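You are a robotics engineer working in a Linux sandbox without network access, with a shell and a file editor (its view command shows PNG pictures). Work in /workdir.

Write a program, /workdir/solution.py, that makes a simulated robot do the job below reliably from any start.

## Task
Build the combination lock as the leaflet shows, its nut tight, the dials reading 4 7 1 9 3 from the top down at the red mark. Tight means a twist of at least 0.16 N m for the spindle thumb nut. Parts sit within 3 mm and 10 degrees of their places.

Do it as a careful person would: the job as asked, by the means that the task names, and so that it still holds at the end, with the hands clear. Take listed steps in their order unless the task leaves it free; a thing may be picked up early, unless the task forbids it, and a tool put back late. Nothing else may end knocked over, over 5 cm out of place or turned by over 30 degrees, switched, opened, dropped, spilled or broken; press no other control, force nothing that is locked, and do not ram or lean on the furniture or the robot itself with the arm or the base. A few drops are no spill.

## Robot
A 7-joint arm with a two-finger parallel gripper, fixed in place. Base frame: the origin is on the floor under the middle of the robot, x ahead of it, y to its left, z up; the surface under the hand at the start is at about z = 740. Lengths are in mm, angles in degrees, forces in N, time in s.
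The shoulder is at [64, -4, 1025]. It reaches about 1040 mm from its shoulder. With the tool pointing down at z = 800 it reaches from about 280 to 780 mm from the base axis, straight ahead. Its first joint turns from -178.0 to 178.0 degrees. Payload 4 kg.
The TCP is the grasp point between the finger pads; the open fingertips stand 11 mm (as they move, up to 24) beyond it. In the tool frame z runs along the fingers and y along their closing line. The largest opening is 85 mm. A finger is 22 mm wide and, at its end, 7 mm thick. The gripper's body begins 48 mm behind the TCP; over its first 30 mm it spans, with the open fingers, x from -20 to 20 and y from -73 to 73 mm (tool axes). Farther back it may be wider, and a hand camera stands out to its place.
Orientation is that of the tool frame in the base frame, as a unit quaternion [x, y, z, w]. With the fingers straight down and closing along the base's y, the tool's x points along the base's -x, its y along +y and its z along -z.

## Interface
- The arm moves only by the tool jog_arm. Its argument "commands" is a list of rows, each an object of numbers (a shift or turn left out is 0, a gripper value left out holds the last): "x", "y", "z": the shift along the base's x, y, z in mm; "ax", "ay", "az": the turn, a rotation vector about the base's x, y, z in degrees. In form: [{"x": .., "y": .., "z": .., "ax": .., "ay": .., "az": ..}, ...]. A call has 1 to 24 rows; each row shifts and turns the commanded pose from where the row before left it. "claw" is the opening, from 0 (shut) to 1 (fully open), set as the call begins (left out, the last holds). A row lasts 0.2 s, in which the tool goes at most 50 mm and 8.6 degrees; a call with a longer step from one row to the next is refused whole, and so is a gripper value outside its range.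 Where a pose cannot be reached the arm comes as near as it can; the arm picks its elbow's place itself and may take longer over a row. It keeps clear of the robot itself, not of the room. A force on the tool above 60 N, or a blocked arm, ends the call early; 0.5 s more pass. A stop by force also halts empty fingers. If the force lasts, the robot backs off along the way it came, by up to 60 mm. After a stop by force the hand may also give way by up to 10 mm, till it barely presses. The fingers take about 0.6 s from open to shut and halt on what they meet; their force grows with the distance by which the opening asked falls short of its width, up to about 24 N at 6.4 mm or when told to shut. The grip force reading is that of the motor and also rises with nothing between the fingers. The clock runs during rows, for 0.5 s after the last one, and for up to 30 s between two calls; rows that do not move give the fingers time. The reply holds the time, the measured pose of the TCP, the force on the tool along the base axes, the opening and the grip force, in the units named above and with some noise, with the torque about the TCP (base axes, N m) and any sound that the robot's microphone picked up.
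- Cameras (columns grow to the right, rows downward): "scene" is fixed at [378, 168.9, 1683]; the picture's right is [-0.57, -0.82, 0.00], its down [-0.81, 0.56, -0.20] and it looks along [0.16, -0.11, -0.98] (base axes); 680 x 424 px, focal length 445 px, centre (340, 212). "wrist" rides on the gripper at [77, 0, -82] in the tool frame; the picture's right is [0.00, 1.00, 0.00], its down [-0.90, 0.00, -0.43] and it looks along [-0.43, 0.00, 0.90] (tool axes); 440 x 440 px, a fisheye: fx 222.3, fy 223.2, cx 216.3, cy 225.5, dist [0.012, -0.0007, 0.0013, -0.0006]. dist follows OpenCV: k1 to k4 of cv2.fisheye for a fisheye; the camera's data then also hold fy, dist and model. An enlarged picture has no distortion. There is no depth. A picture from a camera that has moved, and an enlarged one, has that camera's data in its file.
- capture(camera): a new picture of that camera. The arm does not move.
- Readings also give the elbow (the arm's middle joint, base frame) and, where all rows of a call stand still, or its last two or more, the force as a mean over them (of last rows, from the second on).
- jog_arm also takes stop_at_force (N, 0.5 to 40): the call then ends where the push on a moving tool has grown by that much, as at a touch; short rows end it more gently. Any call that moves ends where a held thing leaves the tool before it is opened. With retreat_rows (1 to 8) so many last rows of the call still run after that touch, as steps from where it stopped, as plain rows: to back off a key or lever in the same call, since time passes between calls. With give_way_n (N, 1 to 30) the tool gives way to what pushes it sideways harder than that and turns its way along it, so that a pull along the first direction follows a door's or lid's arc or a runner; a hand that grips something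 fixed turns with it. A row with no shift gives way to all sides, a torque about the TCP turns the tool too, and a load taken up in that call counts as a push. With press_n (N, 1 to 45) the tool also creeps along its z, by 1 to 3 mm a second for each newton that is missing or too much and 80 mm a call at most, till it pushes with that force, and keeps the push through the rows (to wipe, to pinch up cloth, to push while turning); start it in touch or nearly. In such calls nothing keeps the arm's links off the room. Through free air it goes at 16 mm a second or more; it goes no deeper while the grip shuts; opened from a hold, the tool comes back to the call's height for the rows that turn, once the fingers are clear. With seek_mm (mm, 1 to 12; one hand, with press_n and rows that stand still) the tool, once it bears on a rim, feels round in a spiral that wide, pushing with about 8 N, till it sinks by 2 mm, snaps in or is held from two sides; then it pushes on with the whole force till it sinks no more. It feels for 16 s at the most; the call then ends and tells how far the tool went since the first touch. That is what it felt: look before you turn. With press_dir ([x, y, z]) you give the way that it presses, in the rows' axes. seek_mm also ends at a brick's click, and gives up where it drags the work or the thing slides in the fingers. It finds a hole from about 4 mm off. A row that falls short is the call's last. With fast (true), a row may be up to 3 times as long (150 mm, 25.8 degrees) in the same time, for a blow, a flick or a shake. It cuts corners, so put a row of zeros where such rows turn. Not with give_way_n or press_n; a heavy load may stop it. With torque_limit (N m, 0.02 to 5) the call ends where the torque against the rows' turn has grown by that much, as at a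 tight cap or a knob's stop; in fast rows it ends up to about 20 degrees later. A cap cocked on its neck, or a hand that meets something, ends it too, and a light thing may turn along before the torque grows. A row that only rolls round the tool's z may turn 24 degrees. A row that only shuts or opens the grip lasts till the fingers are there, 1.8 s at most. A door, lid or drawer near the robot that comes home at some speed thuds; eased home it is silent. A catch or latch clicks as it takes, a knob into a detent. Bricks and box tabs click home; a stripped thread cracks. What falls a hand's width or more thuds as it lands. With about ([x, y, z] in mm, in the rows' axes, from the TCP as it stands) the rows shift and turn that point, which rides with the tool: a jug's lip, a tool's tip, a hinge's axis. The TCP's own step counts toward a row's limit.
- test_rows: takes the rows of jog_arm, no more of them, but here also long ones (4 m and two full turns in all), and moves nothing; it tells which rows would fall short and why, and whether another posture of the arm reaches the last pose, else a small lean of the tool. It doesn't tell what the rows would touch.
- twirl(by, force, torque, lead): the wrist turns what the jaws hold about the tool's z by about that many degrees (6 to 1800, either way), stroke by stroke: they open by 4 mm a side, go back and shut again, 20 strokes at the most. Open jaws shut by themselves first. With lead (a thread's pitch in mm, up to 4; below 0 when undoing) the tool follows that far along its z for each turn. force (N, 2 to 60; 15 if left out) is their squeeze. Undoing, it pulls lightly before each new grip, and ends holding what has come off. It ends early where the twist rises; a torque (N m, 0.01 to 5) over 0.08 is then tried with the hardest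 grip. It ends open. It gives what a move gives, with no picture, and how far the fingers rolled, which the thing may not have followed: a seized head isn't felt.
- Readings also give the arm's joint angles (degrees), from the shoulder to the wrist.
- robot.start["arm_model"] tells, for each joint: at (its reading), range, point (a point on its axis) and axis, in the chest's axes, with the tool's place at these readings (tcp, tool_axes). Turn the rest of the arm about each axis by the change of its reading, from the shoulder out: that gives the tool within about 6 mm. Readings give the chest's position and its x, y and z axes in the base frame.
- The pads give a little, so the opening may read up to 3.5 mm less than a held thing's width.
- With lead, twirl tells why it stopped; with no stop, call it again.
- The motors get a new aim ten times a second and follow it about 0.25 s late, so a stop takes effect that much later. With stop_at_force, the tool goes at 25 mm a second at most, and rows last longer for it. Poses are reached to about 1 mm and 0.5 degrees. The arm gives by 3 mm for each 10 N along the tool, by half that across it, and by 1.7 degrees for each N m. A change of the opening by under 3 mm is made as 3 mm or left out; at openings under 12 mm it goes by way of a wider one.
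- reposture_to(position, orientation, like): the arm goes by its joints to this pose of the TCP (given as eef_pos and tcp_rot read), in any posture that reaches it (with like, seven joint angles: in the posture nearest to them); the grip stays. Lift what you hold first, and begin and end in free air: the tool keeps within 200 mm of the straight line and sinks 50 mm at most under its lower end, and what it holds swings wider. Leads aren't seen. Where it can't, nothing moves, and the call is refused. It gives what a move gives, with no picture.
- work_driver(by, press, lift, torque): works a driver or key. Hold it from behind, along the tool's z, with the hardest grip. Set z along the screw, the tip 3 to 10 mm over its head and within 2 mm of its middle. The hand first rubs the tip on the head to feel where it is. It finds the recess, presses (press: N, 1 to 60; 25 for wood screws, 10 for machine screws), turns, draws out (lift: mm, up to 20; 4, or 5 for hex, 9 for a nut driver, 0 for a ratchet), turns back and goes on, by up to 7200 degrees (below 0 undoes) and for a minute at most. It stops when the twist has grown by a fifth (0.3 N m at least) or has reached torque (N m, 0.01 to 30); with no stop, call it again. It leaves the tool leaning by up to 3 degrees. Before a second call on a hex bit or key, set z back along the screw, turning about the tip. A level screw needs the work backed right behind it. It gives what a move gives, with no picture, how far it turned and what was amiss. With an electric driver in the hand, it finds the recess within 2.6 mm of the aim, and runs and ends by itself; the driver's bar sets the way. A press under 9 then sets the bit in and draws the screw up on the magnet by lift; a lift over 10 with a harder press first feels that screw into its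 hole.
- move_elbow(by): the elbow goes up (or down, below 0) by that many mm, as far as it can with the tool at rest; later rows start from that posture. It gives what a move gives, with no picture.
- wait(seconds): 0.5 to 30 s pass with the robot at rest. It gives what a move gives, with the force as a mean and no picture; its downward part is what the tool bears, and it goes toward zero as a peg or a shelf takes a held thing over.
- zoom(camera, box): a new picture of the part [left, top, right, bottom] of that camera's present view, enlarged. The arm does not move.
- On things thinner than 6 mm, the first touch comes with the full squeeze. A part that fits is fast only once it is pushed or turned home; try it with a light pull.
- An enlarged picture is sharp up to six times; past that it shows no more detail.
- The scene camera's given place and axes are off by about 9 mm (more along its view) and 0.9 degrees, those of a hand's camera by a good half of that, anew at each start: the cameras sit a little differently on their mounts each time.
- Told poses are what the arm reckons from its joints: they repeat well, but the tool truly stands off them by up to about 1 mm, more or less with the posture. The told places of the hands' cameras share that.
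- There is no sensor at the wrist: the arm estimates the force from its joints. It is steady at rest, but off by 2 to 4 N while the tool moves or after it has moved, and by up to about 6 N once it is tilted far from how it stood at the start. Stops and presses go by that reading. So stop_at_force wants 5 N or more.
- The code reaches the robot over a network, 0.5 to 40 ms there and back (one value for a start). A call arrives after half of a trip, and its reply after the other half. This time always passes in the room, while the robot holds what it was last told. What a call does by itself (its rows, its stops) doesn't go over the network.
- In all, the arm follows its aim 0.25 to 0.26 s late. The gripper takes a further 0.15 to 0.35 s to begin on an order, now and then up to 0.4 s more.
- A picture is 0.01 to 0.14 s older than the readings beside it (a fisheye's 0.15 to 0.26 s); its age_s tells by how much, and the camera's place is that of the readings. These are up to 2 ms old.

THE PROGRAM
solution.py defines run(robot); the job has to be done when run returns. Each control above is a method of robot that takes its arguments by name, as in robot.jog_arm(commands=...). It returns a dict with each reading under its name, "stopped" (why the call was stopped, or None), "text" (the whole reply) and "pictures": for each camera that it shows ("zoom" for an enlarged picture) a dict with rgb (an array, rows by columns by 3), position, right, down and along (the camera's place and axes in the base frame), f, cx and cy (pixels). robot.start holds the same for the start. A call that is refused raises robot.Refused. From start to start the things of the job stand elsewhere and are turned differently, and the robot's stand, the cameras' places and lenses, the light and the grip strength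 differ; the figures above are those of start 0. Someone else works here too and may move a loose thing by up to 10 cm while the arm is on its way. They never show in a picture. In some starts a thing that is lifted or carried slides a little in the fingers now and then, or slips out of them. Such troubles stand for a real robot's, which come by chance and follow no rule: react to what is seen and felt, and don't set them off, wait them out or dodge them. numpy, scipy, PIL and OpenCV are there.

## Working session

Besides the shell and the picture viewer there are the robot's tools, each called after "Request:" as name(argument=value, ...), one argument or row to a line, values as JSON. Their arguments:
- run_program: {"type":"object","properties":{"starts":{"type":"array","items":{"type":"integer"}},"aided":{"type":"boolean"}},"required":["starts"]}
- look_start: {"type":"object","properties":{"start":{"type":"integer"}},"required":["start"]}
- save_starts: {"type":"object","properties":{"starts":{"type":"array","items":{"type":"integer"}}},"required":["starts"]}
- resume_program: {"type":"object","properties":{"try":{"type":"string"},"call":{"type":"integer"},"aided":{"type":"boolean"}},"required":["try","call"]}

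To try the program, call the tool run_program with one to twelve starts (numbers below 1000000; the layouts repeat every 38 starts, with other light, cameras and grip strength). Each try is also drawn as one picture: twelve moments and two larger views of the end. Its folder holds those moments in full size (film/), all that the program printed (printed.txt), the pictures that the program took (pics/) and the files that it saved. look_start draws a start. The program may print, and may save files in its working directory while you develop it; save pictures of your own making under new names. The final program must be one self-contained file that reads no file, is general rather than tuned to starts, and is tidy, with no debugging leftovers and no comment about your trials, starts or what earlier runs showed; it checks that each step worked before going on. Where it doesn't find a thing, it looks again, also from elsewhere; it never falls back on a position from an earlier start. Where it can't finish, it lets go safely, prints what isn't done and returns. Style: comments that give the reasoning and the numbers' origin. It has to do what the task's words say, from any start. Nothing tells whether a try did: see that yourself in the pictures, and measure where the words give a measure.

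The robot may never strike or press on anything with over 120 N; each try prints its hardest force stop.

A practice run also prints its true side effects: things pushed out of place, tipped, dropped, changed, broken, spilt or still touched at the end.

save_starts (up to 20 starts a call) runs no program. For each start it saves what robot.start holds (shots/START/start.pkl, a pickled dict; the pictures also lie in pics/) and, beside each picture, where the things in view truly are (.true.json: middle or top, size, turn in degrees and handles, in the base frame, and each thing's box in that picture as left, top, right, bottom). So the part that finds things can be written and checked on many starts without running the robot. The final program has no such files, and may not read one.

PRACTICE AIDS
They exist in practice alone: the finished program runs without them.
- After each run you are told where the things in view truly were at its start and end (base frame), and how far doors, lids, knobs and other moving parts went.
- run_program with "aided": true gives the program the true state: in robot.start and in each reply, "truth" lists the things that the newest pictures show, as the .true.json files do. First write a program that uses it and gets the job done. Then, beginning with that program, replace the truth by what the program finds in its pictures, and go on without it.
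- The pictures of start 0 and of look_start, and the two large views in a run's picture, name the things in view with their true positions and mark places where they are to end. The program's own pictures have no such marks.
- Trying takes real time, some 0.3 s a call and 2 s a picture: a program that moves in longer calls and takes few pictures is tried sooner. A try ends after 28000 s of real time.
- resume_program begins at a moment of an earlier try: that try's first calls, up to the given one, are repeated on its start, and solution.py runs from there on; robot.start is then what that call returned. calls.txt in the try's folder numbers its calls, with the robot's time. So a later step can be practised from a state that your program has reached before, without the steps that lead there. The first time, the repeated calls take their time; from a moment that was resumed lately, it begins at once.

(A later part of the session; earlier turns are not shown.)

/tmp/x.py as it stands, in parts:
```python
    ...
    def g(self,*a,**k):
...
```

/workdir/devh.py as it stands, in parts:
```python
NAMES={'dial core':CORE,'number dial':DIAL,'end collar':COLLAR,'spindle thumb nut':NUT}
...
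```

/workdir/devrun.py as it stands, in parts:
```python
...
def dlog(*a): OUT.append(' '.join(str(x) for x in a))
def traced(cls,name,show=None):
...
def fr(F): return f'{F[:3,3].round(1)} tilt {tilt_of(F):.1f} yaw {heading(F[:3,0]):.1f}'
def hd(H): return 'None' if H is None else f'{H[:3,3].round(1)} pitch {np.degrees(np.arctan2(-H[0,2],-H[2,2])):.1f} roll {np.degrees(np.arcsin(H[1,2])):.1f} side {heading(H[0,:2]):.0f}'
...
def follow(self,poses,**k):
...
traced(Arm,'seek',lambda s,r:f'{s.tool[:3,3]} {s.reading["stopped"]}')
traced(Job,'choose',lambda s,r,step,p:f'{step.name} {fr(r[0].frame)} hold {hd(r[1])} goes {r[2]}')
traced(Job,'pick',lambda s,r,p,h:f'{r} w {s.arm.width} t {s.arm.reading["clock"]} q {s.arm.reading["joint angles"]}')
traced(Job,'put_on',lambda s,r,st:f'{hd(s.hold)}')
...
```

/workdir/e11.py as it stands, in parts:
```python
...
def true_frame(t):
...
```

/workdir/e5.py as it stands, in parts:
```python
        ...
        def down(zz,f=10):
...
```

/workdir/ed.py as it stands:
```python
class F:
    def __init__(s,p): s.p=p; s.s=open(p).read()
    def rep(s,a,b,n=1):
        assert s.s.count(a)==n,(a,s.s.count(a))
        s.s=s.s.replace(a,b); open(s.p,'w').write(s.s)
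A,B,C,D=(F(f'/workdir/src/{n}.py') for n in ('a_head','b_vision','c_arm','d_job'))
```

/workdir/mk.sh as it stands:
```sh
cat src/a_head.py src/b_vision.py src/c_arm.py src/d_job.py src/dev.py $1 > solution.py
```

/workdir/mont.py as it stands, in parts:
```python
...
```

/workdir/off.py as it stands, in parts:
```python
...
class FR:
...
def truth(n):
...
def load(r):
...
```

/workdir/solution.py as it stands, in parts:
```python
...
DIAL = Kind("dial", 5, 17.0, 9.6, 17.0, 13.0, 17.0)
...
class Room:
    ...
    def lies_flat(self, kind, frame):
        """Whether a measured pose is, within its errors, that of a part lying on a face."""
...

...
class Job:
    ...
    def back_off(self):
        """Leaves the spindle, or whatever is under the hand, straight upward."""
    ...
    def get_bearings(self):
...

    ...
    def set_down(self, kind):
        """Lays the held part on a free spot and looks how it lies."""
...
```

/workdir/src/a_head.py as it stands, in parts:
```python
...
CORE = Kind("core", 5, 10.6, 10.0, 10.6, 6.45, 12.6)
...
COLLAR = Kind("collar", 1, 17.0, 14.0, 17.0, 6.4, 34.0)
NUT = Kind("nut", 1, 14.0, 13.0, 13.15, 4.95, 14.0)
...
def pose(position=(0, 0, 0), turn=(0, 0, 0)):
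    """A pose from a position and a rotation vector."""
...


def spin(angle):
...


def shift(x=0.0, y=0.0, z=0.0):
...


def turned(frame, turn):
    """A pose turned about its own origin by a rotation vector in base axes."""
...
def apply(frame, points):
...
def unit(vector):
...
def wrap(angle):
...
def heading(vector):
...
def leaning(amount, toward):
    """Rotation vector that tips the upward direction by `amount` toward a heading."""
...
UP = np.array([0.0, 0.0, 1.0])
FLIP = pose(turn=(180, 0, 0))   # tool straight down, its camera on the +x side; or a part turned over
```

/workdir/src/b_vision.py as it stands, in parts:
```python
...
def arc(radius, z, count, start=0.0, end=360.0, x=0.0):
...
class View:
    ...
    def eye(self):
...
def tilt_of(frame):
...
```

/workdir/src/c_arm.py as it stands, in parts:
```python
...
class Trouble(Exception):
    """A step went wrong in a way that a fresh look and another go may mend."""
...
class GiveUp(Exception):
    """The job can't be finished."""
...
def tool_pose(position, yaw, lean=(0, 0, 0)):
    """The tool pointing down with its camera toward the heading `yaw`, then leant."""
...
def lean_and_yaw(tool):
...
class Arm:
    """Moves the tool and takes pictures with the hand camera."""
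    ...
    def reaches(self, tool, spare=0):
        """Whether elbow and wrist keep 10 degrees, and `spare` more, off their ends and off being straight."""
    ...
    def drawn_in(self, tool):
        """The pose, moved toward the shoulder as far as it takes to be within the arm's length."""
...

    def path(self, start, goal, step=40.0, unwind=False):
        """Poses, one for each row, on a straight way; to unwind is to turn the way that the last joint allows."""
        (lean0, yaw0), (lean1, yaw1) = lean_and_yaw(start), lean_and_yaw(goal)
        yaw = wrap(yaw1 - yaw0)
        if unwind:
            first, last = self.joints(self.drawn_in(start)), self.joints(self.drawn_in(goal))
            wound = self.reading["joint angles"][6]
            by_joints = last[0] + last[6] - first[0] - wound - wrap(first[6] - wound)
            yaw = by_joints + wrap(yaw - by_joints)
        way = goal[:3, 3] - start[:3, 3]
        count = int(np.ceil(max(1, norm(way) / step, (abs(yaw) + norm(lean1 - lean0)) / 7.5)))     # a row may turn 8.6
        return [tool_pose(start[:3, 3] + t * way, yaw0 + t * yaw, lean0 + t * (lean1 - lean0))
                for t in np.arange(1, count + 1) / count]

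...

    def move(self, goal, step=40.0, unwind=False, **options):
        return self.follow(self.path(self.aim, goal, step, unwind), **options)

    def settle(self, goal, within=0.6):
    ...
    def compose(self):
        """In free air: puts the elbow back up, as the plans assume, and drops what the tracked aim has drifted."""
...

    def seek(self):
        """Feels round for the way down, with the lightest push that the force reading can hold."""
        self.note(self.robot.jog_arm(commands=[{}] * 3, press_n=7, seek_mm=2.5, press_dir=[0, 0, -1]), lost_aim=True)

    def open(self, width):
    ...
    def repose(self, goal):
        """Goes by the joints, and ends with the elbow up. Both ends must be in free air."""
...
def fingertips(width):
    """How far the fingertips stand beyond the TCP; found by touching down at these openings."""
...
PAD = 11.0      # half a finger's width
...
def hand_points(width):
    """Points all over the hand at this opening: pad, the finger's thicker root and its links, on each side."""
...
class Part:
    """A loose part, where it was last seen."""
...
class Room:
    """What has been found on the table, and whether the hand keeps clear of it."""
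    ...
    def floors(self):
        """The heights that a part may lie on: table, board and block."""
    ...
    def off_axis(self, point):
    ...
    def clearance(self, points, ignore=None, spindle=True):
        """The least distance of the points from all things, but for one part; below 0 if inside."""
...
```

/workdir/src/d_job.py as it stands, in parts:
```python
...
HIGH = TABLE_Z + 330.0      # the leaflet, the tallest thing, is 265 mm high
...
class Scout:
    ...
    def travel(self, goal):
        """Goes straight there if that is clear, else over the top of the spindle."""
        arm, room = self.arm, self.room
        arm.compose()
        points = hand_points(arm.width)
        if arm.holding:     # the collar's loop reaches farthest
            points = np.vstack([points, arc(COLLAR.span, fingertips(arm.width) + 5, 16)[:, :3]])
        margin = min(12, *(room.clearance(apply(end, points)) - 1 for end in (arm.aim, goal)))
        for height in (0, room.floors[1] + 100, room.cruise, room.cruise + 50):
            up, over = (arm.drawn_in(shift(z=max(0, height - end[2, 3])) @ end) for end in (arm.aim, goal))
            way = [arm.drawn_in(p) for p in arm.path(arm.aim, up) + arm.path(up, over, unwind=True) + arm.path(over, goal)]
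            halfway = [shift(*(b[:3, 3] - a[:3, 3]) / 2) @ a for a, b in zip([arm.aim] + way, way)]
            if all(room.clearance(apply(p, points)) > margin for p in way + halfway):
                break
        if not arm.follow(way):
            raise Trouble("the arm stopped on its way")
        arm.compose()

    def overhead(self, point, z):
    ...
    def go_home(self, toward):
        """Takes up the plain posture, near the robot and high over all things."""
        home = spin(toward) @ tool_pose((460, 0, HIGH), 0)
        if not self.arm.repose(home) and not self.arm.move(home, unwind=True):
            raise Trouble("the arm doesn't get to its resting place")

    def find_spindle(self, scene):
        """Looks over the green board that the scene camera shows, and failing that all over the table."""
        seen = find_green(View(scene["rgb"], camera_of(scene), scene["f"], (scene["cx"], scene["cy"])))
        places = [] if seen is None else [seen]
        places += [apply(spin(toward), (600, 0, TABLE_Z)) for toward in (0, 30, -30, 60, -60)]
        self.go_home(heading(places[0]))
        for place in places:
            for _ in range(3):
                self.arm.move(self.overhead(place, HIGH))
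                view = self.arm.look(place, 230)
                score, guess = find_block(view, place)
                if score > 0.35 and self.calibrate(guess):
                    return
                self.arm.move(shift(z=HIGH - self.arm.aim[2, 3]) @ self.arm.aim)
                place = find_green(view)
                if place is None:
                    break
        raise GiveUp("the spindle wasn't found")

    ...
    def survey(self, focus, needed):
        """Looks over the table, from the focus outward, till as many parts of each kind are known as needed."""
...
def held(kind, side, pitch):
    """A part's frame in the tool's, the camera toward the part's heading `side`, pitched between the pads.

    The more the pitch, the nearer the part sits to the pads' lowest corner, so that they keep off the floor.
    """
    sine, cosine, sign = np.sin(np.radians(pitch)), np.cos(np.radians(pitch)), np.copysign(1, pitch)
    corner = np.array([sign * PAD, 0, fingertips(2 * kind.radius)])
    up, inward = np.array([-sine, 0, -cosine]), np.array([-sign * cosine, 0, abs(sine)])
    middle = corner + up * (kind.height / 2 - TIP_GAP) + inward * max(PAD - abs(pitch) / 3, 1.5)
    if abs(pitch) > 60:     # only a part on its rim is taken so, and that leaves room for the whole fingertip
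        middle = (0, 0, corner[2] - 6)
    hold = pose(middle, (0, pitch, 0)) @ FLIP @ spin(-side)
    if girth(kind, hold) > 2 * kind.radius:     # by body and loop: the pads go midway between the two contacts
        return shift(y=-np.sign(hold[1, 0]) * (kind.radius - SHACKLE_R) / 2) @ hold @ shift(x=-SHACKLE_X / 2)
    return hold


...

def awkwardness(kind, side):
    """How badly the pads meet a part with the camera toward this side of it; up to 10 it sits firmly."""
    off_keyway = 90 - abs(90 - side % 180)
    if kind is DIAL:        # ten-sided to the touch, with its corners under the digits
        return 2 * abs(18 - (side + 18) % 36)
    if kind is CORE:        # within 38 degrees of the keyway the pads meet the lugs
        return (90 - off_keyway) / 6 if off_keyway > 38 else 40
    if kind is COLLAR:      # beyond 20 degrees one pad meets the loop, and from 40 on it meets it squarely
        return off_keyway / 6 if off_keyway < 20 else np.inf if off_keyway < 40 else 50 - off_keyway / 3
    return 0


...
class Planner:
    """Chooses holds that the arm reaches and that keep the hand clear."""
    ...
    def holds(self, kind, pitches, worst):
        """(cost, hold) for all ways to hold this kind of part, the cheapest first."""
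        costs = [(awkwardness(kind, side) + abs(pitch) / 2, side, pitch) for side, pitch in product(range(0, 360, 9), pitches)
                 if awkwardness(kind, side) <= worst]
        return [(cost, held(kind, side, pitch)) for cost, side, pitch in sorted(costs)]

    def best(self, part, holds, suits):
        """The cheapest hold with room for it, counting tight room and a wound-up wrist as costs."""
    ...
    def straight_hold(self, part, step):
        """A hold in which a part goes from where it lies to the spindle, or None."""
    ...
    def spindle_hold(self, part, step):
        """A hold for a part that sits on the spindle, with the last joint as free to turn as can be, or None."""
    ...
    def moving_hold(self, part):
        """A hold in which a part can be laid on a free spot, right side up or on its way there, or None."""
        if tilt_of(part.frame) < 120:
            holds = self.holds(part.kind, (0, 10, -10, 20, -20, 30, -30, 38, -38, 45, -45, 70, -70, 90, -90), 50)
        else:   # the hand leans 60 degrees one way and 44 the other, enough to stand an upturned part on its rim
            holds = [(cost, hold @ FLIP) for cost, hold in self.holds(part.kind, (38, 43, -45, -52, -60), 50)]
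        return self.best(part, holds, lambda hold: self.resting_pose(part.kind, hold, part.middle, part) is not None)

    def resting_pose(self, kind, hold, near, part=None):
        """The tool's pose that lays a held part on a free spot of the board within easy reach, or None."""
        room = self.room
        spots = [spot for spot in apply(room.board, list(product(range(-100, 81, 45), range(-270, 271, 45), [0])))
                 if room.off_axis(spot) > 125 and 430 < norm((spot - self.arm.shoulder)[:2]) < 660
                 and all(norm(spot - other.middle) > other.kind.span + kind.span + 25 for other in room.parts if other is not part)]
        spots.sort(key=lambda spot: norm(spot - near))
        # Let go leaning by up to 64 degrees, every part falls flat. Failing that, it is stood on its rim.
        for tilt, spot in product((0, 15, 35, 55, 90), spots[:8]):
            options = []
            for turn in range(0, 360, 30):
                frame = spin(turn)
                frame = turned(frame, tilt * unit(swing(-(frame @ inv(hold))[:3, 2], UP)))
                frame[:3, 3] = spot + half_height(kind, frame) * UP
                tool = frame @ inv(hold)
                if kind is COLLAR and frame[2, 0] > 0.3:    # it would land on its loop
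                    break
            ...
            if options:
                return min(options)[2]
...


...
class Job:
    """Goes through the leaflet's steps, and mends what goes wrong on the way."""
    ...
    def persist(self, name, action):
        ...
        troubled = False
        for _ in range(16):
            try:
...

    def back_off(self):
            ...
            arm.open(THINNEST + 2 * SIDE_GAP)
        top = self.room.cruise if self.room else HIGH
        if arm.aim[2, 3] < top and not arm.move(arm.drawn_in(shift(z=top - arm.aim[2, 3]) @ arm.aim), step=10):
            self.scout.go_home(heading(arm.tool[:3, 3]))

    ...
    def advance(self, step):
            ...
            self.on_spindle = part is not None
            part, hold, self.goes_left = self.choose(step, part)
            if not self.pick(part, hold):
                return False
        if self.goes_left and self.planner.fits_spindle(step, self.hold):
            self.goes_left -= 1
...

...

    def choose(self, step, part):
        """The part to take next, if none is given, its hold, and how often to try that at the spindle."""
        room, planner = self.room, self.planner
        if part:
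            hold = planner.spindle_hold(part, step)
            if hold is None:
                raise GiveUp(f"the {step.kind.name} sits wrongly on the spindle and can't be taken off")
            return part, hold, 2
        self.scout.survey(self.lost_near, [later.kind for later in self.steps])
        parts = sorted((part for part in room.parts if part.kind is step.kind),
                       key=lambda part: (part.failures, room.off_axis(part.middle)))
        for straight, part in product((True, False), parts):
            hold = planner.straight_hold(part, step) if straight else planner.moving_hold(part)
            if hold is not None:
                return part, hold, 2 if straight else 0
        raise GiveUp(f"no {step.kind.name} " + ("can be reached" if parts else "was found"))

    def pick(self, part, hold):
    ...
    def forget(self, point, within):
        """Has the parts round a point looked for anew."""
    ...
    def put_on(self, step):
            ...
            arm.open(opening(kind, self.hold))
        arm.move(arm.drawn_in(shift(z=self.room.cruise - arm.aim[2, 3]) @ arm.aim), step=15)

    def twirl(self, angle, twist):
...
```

```bash
cd /workdir && python - <<'E'
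exec(open('ed.py').read())
C.rep('''    def path(self, start, goal, step=40.0, unwind=False):
        """Poses, one for each row, on a straight way; to unwind is to turn the way that the last joint allows."""
        (lean0, yaw0), (lean1, yaw1) = lean_and_yaw(start), lean_and_yaw(goal)
        yaw = wrap(yaw1 - yaw0)
        if unwind:
            first, last = self.joints(self.drawn_in(start)), self.joints(self.drawn_in(goal))
            wound = self.reading["joint angles"][6]
            by_joints = last[0] + last[6] - first[0] - wound - wrap(first[6] - wound)
            yaw = by_joints + wrap(yaw - by_joints)
        way = goal[:3, 3] - start[:3, 3]
''','''    def strain(self, way):
        """By how many degrees the wrist would come too near an end (175), or too near being straight, on this way."""
        joints = np.array([self.reading["joint angles"]] + [self.joints(tool) for tool in way])
        roll, twist = (joints[0, k] + np.cumsum(wrap(np.diff(joints[:, k]))) for k in (4, 6))
        return max(0, np.abs(roll).max() - 150, 9 - joints[1:, 5].min(), np.abs(twist).max() - 170)

    def route(self, stops):
        """The way through these poses, within reach, and turning the long way round where that spares the wrist."""
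        way = []
        for start, goal in zip([self.aim] + stops, stops):
            short, long = (way + [self.drawn_in(tool) for tool in self.path(start, goal, long_way=choice)] for choice in (False, True))
            way = min(short, long, key=self.strain)
        return way

    def path(self, start, goal, step=40.0, long_way=False):
        """Poses, one for each row, on a straight way."""
        (lean0, yaw0), (lean1, yaw1) = lean_and_yaw(start), lean_and_yaw(goal)
        yaw = wrap(yaw1 - yaw0)
        yaw -= np.copysign(360, yaw) * long_way
        way = goal[:3, 3] - start[:3, 3]
''')
C.rep('''    def move(self, goal, step=40.0, unwind=False, **options):
        return self.follow(self.path(self.aim, goal, step, unwind), **options)
''','''    def move(self, goal, step=40.0, **options):
        return self.follow(self.path(self.aim, goal, step), **options)

    def rise(self, height):
        """Goes straight up to this height, as far as the arm's length allows."""
        return self.aim[2, 3] >= height or self.move(self.drawn_in(shift(z=height - self.aim[2, 3]) @ self.aim), step=15)
''')
C.rep('''    def seek(self):''','''    def contorted(self):
        """Whether the arm has got into another posture than the plans assume: elbow down or wrist turned over."""
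        joints = self.reading["joint angles"]
        return abs(joints[2]) > 75 or abs(joints[4]) > 160 or joints[5] < 0

    def seek(self):''')
D.rep('''        for height in (0, room.floors[1] + 100, room.cruise, room.cruise + 50):
            up, over = (arm.drawn_in(shift(z=max(0, height - end[2, 3])) @ end) for end in (arm.aim, goal))
            way = [arm.drawn_in(p) for p in arm.path(arm.aim, up) + arm.path(up, over, unwind=True) + arm.path(over, goal)]
            halfway = [shift(*(b[:3, 3] - a[:3, 3]) / 2) @ a for a, b in zip([arm.aim] + way, way)]
            if all(room.clearance(apply(p, points)) > margin for p in way + halfway):
                break
        if not arm.follow(way):
            raise Trouble("the arm stopped on its way")
        arm.compose()
''','''        for upright, height in product((False, True), (0, room.floors[1] + 100, room.cruise, room.cruise + 50)):
            up, over = (arm.drawn_in(shift(z=max(0, height - end[2, 3])) @ end) for end in (arm.aim, goal))
            # Going straight from one lean to another can pass through a straight wrist, which then turns over.
            between = [arm.drawn_in(turned(end, -lean_and_yaw(end)[0])) for end in (up, over) if upright]
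            way = arm.route([up, *between, over, goal])
            halfway = [shift(*(b[:3, 3] - a[:3, 3]) / 2) @ a for a, b in zip([arm.aim] + way, way)]
            if arm.strain(way) < arm.strain([arm.aim]) + 2 and all(room.clearance(apply(p, points)) > margin for p in way + halfway):
                break
        if not arm.follow(way):
            raise Trouble("the arm stopped on its way")
        arm.compose()
        if arm.contorted():
            raise Trouble("the arm is in an awkward posture")
''')
D.rep('''        if not self.arm.repose(home) and not self.arm.move(home, unwind=True):''','''        self.arm.rise(HIGH)
        if not self.arm.repose(home) and not self.arm.follow(self.arm.route([home])):''')
D.rep('''                self.arm.move(shift(z=HIGH - self.arm.aim[2, 3]) @ self.arm.aim)
''','''                self.arm.rise(HIGH)
''')
D.rep('''        top = self.room.cruise if self.room else HIGH
        if arm.aim[2, 3] < top and not arm.move(arm.drawn_in(shift(z=top - arm.aim[2, 3]) @ arm.aim), step=10):
''','''        if not arm.rise(self.room.cruise if self.room else HIGH) or arm.contorted():
''')
D.rep('''        arm.move(arm.drawn_in(shift(z=self.room.cruise - arm.aim[2, 3]) @ arm.aim), step=15)
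''','''        arm.rise(self.room.cruise)
''',2)
# toppling instead of deep holds
D.rep('''    if abs(pitch) > 60:     # only a part on its rim is taken so, and that leaves room for the whole fingertip
        middle = (0, 0, corner[2] - 6)
''','')
D.rep('''def awkwardness(kind, side):''','''def awkwardness(kind, side, pitch):''')
D.rep('''    if kind is COLLAR:      # beyond 20 degrees one pad meets the loop, and from 40 on it meets it squarely
        return off_keyway / 6 if off_keyway < 20 else np.inf if off_keyway < 40 else 50 - off_keyway / 3
''','''    if kind is COLLAR and off_keyway >= 20:
        # One pad meets the loop, from 40 degrees on squarely; off the corner of a pitched pad the loop would slide.
        return 50 - off_keyway / 3 if off_keyway > 40 and abs(pitch) <= 30 else np.inf
    if kind is COLLAR:
        return off_keyway / 6
''')
D.rep('''        costs = [(awkwardness(kind, side) + abs(pitch) / 2, side, pitch) for side, pitch in product(range(0, 360, 9), pitches)
                 if awkwardness(kind, side) <= worst]''','''        costs = [(awkwardness(kind, side, pitch) + abs(pitch) / 2, side, pitch) for side, pitch in product(range(0, 360, 9), pitches)
                 if awkwardness(kind, side, pitch) <= worst]''')
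D.rep('''        if tilt_of(part.frame) < 120:
            holds = self.holds(part.kind, (0, 10, -10, 20, -20, 30, -30, 38, -38, 45, -45, 70, -70, 90, -90), 50)
        else:   # the hand leans 60 degrees one way and 44 the other, enough to stand an upturned part on its rim
            holds = [(cost, hold @ FLIP) for cost, hold in self.holds(part.kind, (38, 43, -45, -52, -60), 50)]
        return self.best(part, holds, lambda hold: self.resting_pose(part.kind, hold, part.middle, part) is not None)
''','''        def search(pitches, side_up, most_tilt):
            def suits(hold):
                tool = self.resting_pose(part.kind, hold, part.middle, part)
                return tool is not None and tilt_of(tool @ hold) < most_tilt

            return self.best(part, [(cost, hold @ side_up) for cost, hold in self.holds(part.kind, pitches, 50)], suits)

        pitches = (10, -10, 20, -20, 30, -30, 38, -38, 45, -45)
        hold = search((0, *pitches), np.eye(4), 60) if tilt_of(part.frame) < 100 else None
        if hold is None and tilt_of(part.frame) > 60:
            # The hand leans 60 degrees one way and 44 the other, enough to stand an upturned part on its rim.
            hold = search((38, 43, -45, -52, -60), FLIP, 100)
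        if hold is None and tilt_of(part.frame) > 60:   # no room to lean here: it is moved as it is
            hold = search(pitches, FLIP, 181)
        return hold

    def toppling(self, part):
        """The stroke (first and last pose) of the shut fingers that tips a part off its rim, if it can be, right side up."""
        kind, points = part.kind, hand_points(0)
        if abs(tilt_of(part.frame) - 90) > 6:
            return None
        for side, lean, yaw in product((1, -1), (0, 20, 40), (0, 90, -90, 180)):
            push = -side * unit(part.frame[:3, 2] * (1, 1, 0))
            landing = part.middle + push * (kind.radius + kind.height / 2) + arc(kind.radius, 4 - kind.radius, 12)[:, :3]
            # The fingertips start 5 mm from the face, 6 mm under the top, and go on till it is past its balance.
            tip = part.middle - push * (kind.height / 2 + 5 + PAD) + (kind.radius - 6) * UP
            first = tool_pose(tip, heading(push) + yaw, leaning(lean, heading(self.arm.shoulder - tip))) @ shift(z=-fingertips(0))
            last = shift(*push * (kind.height + 14)) @ first
            if self.room.clearance(landing, ignore=part) > 0 and all(
                    self.arm.reaches(tool, 8) and self.room.clearance(apply(tool, points), ignore=part) > 2
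                    for tool in (shift(z=30) @ first, first, last)):
                return first, last
        return None
''')
D.rep('''        # Let go leaning by up to 64 degrees, every part falls flat. Failing that, it is stood on its rim.
        for tilt, spot in product((0, 15, 35, 55, 90), spots[:8]):''','''        # Let go leaning by up to 64 degrees, every part falls flat. Failing that, it goes on its rim or upside down.
        for tilt, spot in product((0, 15, 35, 55, 90, 180), spots[:8]):''')
D.rep('''            part, hold, self.goes_left = self.choose(step, part)
            if not self.pick(part, hold):
                return False
''','''            if not (self.take_off(step, part) if part else self.fetch(step)):
                return False
''')
D.rep('''    def choose(self, step, part):
        """The part to take next, if none is given, its hold, and how often to try that at the spindle."""
        room, planner = self.room, self.planner
        if part:
            hold = planner.spindle_hold(part, step)
            if hold is None:
                raise GiveUp(f"the {step.kind.name} sits wrongly on the spindle and can't be taken off")
            return part, hold, 2
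        self.scout.survey(self.lost_near, [later.kind for later in self.steps])
        parts = sorted((part for part in room.parts if part.kind is step.kind),
                       key=lambda part: (part.failures, room.off_axis(part.middle)))
        for straight, part in product((True, False), parts):
            hold = planner.straight_hold(part, step) if straight else planner.moving_hold(part)
            if hold is not None:
                return part, hold, 2 if straight else 0
        raise GiveUp(f"no {step.kind.name} " + ("can be reached" if parts else "was found"))
''','''    def take_off(self, step, part):
        """Lifts a part that sits wrongly off the spindle again."""
        hold, self.goes_left = self.planner.spindle_hold(part, step), 2
        if hold is None:
            raise GiveUp(f"the {step.kind.name} sits wrongly on the spindle and can't be taken off")
        return self.pick(part, hold)

    def fetch(self, step):
        """Takes the handiest part of the step's kind off the table. False if none is held yet."""
        room, planner = self.room, self.planner
        self.scout.survey(self.lost_near, [later.kind for later in self.steps])
        parts = sorted((part for part in room.parts if part.kind is step.kind),
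                       key=lambda part: (part.failures, room.off_axis(part.middle)))
        for straight, part in product((True, False), parts):
            stroke = None if straight else planner.toppling(part)
            if stroke:
                self.topple(part, *stroke)
                return False
            hold = planner.straight_hold(part, step) if straight else planner.moving_hold(part)
            if hold is not None:
                self.goes_left = 2 if straight else 0
                return self.pick(part, hold)
        raise GiveUp(f"no {step.kind.name} " + ("can be reached" if parts else "was found"))

    def topple(self, part, first, last):
        """Tips a part off its rim with the fingertips, and has it looked for anew."""
        arm = self.arm
        arm.open(0)
        self.scout.travel(shift(z=30) @ first)
        self.forget(part.middle, 1)
        if arm.move(first, step=4, stop_at_force=10):
            arm.move(last, step=2, stop_at_force=10)
        arm.rise(first[2, 3] + 30)
''')
D.rep('for _ in range(16):','for _ in range(24):')
E
python - <<'E'
s=open('/workdir/devrun.py').read()
s=s.replace('''traced(Job,'choose',lambda s,r,step,p:f'{step.name} {fr(r[0].frame)} hold {hd(r[1])} goes {r[2]}')
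traced(Job,'pick',lambda s,r,p,h:f'{r} w''','''traced(Job,'topple',lambda s,r,p,a,b:f'{fr(p.frame)} {fr(a)}')
_pick=Job.pick
def pick(self,part,hold):
    dlog('choose',self.steps[0].name,fr(part.frame),'hold',hd(hold),'goes',self.goes_left); return _pick(self,part,hold)
Job.pick=pick
traced(Job,'pick',lambda s,r,p,h:f'{r} w''')
open('/workdir/devrun.py','w').write(s)
E
cat t8.py
```

```text
exec(open('off.py').read())
import sys
for n in range(20):
    a=Arm(FR(n)); T=truth(n)
    S=[t for t in T if t['name']=='lock spindle']
    c=np.array(S[0]['centre'][:2])+[0,8] if S else {1:(660,170),5:(610,170),15:(660,270)}[n]
    room=Room(pose((*c,872),(0,0,180))); room.leaflet=178
    room.parts=[Part(NAMES[t['name']],true_frame(t)) for t in T if t['name'] in NAMES]
    pl=Planner(a,room); out=[]; t0=time.time()
    for step in leaflet_steps():
        parts=sorted([p for p in room.parts if p.kind is step.kind],key=lambda p:room.off_axis(p.middle))
        got=None
        for p in parts:
            h=pl.straight_hold(p,step)
            if h is not None: got=p; out.append(f'{np.degrees(np.arctan2(-h[0,2],-h[2,2])):.0f}'); break
        if not got:
            for p in parts:
                h=pl.moving_hold(p)
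                if h is not None: got=p; out.append(f'M{np.degrees(np.arctan2(-h[0,2],-h[2,2])):.0f}{p.middle.round()}'); break
        if not got: got=parts[0]; out.append(f'FAIL{got.middle}')
        room.parts.remove(got); room.stack=step.seat+step.kind.height-SEAT_Z
    print(n,round(time.time()-t0,1),' '.join(out))
```

```bash
cd /workdir && python - <<'E'
exec(open('ed.py').read())
D.rep("        arm.rise(first[2, 3] + 30)\n","        arm.rise(self.room.cruise)\n")
E
cat > t16.py <<'E'
exec(open('off.py').read())
rng=np.random.default_rng(0)
for n in (0,7,11,13,15):
    a=Arm(FR(n)); T=truth(n)
    S=[t for t in T if t['name']=='lock spindle']
    c=np.array(S[0]['centre'][:2])+[0,8] if S else {1:(660,170),5:(610,170),15:(660,270)}[n]
    room=Room(pose((*c,872),(0,0,180))); room.leaflet=178
    room.parts=[Part(NAMES[t['name']],true_frame(t)) for t in T if t['name'] in NAMES]
    pl=Planner(a,room)
    for p in room.parts[::2]+[q for q in room.parts if q.kind in (COLLAR,NUT)]:
        F=p.frame.copy(); t0=time.time(); out=''
        if p.kind is not CORE:
            p.frame=F@spin(rng.uniform(0,360))@FLIP; h=pl.moving_hold(p)
            out+='flip '+('None' if h is None else f'{tilt_of(pl.resting_pose(p.kind,h,p.middle,p)@h):.0f}')
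        p.frame=pose(F[:3,3]+UP*(p.kind.radius-p.kind.height/2),leaning(90,rng.uniform(0,360))); s=pl.toppling(p)
        if s is None: h=pl.moving_hold(p); out+=' rim: no topple, hold '+('None' if h is None else f'{tilt_of(pl.resting_pose(p.kind,h,p.middle,p)@h):.0f}')
        else: out+=f' topple side {-np.sign((s[1]-s[0])[:3,3]@p.frame[:3,2])} lean {tilt_of(s[0]@FLIP):.0f}'
        print(n,p.kind.name,F[:3,3].round(),out,f'{time.time()-t0:.1f}s'); p.frame=F
E
python t16.py; python t8.py
```

```text
0 core [540. 250. 756.]  rim: no topple, hold None 0.6s
0 core [546. 293. 756.]  topple side 1.0 lean 0 0.0s
0 core [701.  44. 756.]  topple side 1.0 lean 0 0.0s
0 core [657. 262. 756.]  topple side 1.0 lean 0 0.0s
0 core [715. 102. 756.]  topple side 1.0 lean 0 0.0s
0 collar [512. 197. 758.] flip 90 topple side 1.0 lean 0 0.1s
0 collar [512. 197. 758.] flip 90 topple side 1.0 lean 0 0.1s
0 nut [375. 157. 746.] flip 90 topple side 1.0 lean 0 0.4s
7 core [640. 350. 756.]  topple side 1.0 lean 0 0.0s
7 core [647. 408. 756.]  topple side 1.0 lean 20 0.0s
7 core [693. 328. 756.]  topple side 1.0 lean 20 0.0s
7 core [839. 323. 756.]  rim: no topple, hold None 0.3s
7 core [843. 275. 756.]  rim: no topple, hold 90 0.3s
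7 collar [527. 297. 747.] flip 180 topple side -1.0 lean 0 0.4s
7 collar [527. 297. 747.] flip 90 topple side -1.0 lean 0 0.1s
7 nut [605. 170. 757.] flip 90 topple side 1.0 lean 0 0.4s
11 core [591. 369. 756.]  topple side 1.0 lean 0 0.0s
11 core [591. 458. 756.]  topple side 1.0 lean 0 0.0s
11 core [663. 305. 756.]  topple side -1.0 lean 0 0.0s
11 core [767. 286. 756.]  topple side 1.0 lean 20 0.0s
11 core [756. 236. 756.]  rim: no topple, hold None 0.9s
11 collar [522. 331. 758.] flip 90 topple side 1.0 lean 0 0.1s
11 collar [522. 331. 758.] flip 180 topple side 1.0 lean 0 0.6s
11 nut [423. 276. 746.] flip 90 topple side 1.0 lean 0 0.7s
13 core [547.  38. 756.]  topple side 1.0 lean 0 0.0s
13 core [540. 420. 756.]  topple side 1.0 lean 0 0.0s
13 core [663.  20. 756.]  topple side 1.0 lean 0 0.0s
13 core [712. 272. 756.]  topple side 1.0 lean 0 0.0s
13 core [700.  95. 756.]  topple side 1.0 lean 0 0.0s
13 collar [488. 222. 758.] flip 180 topple side 1.0 lean 0 1.0s
13 collar [488. 222. 758.] flip 180 topple side -1.0 lean 0 0.4s
13 nut [492. 170. 757.] flip 90 topple side 1.0 lean 0 0.5s
15 core [590. 370. 756.]  topple side 1.0 lean 0 0.0s
15 core [590. 470. 756.]  topple side 1.0 lean 20 0.0s
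15 core [637. 366. 756.]  topple side 1.0 lean 0 0.0s
15 core [659. 450. 756.]  topple side 1.0 lean 20 0.0s
15 core [772. 436. 756.]  rim: no topple, hold None 0.9s
15 collar [480. 312. 747.] flip 180 topple side 1.0 lean 0 0.2s
15 collar [480. 312. 747.] flip 90 topple side 1.0 lean 0 0.1s
15 nut [568. 238. 757.] flip 90 topple side 1.0 lean 0 0.5s
0 0.4 -0 -0 -0 -0 -0 -0 -0 -0 -0 -0 -0 -0
1 0.4 -0 -0 -10 -0 -0 -0 -0 -0 20 -0 10 -0
2 0.4 -0 -0 -10 -0 -0 -0 -0 -0 20 -0 -0 -0
3 0.5 -0 -0 -0 -0 -10 -0 20 -0 -0 -0 -0 -0
4 0.4 -10 -0 -0 -0 -0 -0 -0 -0 -0 -0 -0 -0
5 0.4 -0 -0 -0 -0 -0 -0 -0 -0 -0 -0 20 -0
6 1.0 -0 -0 -0 -0 -10 -0 -0 -0 M-45[778. 194. 745.] -0 -0 -0
7 0.5 -0 -0 -0 -0 -0 -0 M-20[843. 275. 756.] -0 M-38[839. 323. 756.] -0 -0 -0
8 0.4 -0 -0 -0 -0 -0 -0 -0 -0 -0 -0 -0 -0
9 0.4 -10 -0 -0 -0 -0 -0 -10 -0 -0 -0 -0 -0
10 0.4 -10 -0 -10 -0 -0 -0 20 -0 -0 -0 -0 -0
11 0.4 -0 -0 -10 -0 -10 -0 -0 -0 -0 -0 -0 -0
12 0.4 -0 -0 -0 -0 -0 -0 -0 -0 -0 -0 -0 -0
13 0.4 -0 -0 -0 -0 -0 -0 -0 -0 -0 -0 -10 -0
14 0.4 -0 -0 -0 -0 -0 -0 -0 -0 -0 -0 -0 -0
15 0.9 -0 -0 -0 -10 -10 -0 -0 -0 M-30[772. 436. 756.] -0 M-0[480. 312. 747.] -0
16 0.4 -0 -0 -0 -0 -10 -0 -0 -0 -0 -0 -0 -0
17 0.5 -0 -0 -0 -0 -0 -0 -10 -0 -0 10 -0 -0
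18 1.5 -0 -0 -0 -0 -10 -0 -10 -0 -0 -0 M10[450. 326. 750.] M30[453. 189. 753.]
19 0.9 -0 -0 -0 -0 -0 -0 -10 -0 -0 -0 M-0[433. 161. 747.] -0
```

```bash
cd /workdir && python - <<'E'
exec(open('ed.py').read())
D.rep('''        for side, lean, yaw in product((1, -1), (0, 20, 40), (0, 90, -90, 180)):''','''        # Best is a free place to land and a flat side of the fingers to push with.
        for gap, side, corner, lean, yaw in product((0, -np.inf), (1, -1), (0, 45), (0, 15, 30, 45), (0, 90, -90, 180)):''')
D.rep('''heading(push) + yaw, leaning(lean''','''heading(push) + yaw + corner, leaning(lean''')
D.rep('''            if self.room.clearance(landing, ignore=part) > 0 and all(
                    self.arm.reaches(tool, 8) and self.room.clearance(apply(tool, points), ignore=part) > 2
                    for tool in (shift(z=30) @ first, first, last)):''','''            if self.room.clearance(landing, ignore=part) > gap and all(
                    self.arm.reaches(tool) and self.room.clearance(apply(tool, points), ignore=part) > 1
                    for tool in (shift(z=30) @ first, first, last)):''')
E
python t16.py | grep -v "side 1.0 lean 0"
cat > e14.py <<'E'
# upset parts first, then build as usual
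LIE=[False]
_mp2=measure_part
def measure_part(views,kind,guesses,*a):
    lie=LIE[0] and kind is not CORE
    r=_mp2(views,kind,[g@FLIP for g in guesses] if lie else guesses,*a)
    return r._replace(frame=r.frame@FLIP) if lie else r
_build=Job.build
def build(job):
    job.get_bearings(); room=job.room; need=[s.kind for s in job.steps]; steps=job.steps
    job.scout.survey(job.lost_near,need)
    for kind in (DIAL,COLLAR,NUT,CORE):
        part=min([p for p in room.parts if p.kind is kind],key=lambda p:room.off_axis(p.middle))
        try:
          if kind is CORE:
            part.frame=part.frame@FLIP; hold=job.planner.moving_hold(part); part.frame=part.frame@FLIP
            if hold is not None and job.pick(part,hold@FLIP):
                job.hold=hold; job.set_down(kind); job.scout.survey(job.lost_near,need)
            continue
          LIE[0]=True; part.frame=part.frame@FLIP
          for n in range(7):
            print('upsetting',kind.name,fr(part.frame),'t',job.arm.reading['clock'])
            if room.lies_flat(kind,part.frame) and tilt_of(part.frame)<10: break
            stroke=job.planner.toppling(part)
            if stroke: job.topple(part,*stroke)
            else:
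                hold=job.planner.moving_hold(part); print('   hold',hd(hold))
                if hold is None: break
                if not job.pick(part,hold): continue
                job.set_down(kind)
            job.scout.survey(job.lost_near,need)
            part=min([p for p in room.parts if p.kind is kind],key=lambda p:norm(p.middle-job.lost_near))
          part.frame=part.frame@FLIP; part.failures=0
        except Trouble as e:
            print('   trouble',e); job.back_off(); job.forget(part.middle,50)
        LIE[0]=False
    dlog('UPSET DONE')
    job.get_bearings=lambda:True
    _build(job)
Job.build=build
E
cat devrun.py e14.py > /tmp/x.py; sh mk.sh /tmp/x.py; python -c "exec(open('solution.py').read())"
```

```text
0 core [540. 250. 756.]  topple side -1.0 lean 0 0.1s
7 core [693. 328. 756.]  topple side 1.0 lean 15 0.0s
7 core [839. 323. 756.]  topple side 1.0 lean 30 0.0s
7 core [843. 275. 756.]  topple side 1.0 lean 30 0.0s
7 collar [527. 297. 747.] flip 180 topple side -1.0 lean 0 0.4s
7 collar [527. 297. 747.] flip 90 topple side -1.0 lean 0 0.1s
11 core [767. 286. 756.]  topple side 1.0 lean 15 0.0s
11 core [756. 236. 756.]  topple side 1.0 lean 15 0.0s
13 collar [488. 222. 758.] flip 180 topple side -1.0 lean 0 0.4s
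15 core [659. 450. 756.]  topple side 1.0 lean 15 0.0s
15 core [772. 436. 756.]  topple side 1.0 lean 30 0.0s
```

```bash
cd /workdir && cat > only.py <<'E'
import sys,pickle
# prints code that limits the experiment's build() to the given starts
P=[[round(float(x),1) for x in pickle.load(open(f'shots/{n}/start.pkl','rb'))['pictures']['scene']['position']] for n in sys.argv[1:]]
print(f'''
_exp=Job.build
Job.build=lambda job: (_exp if any(norm(np.array(job.robot.start["pictures"]["scene"]["position"])-p)<.3 for p in {P}) else _build)(job)
''')
E
(cat devrun.py e14.py; python only.py 0 7 11 13) > /tmp/x.py; sh mk.sh /tmp/x.py; python -c "exec(open('solution.py').read())"; tail -3 solution.py
```

```text
_exp=Job.build
Job.build=lambda job: (_exp if any(norm(np.array(job.robot.start["pictures"]["scene"]["position"])-p)<.3 for p in [[378.0, 168.9, 1683.0], [450.3, 17.2, 1684.1], [431.3, 422.1, 1690.3], [315.0, -45.4, 1686.2]]) else _build)(job)
```

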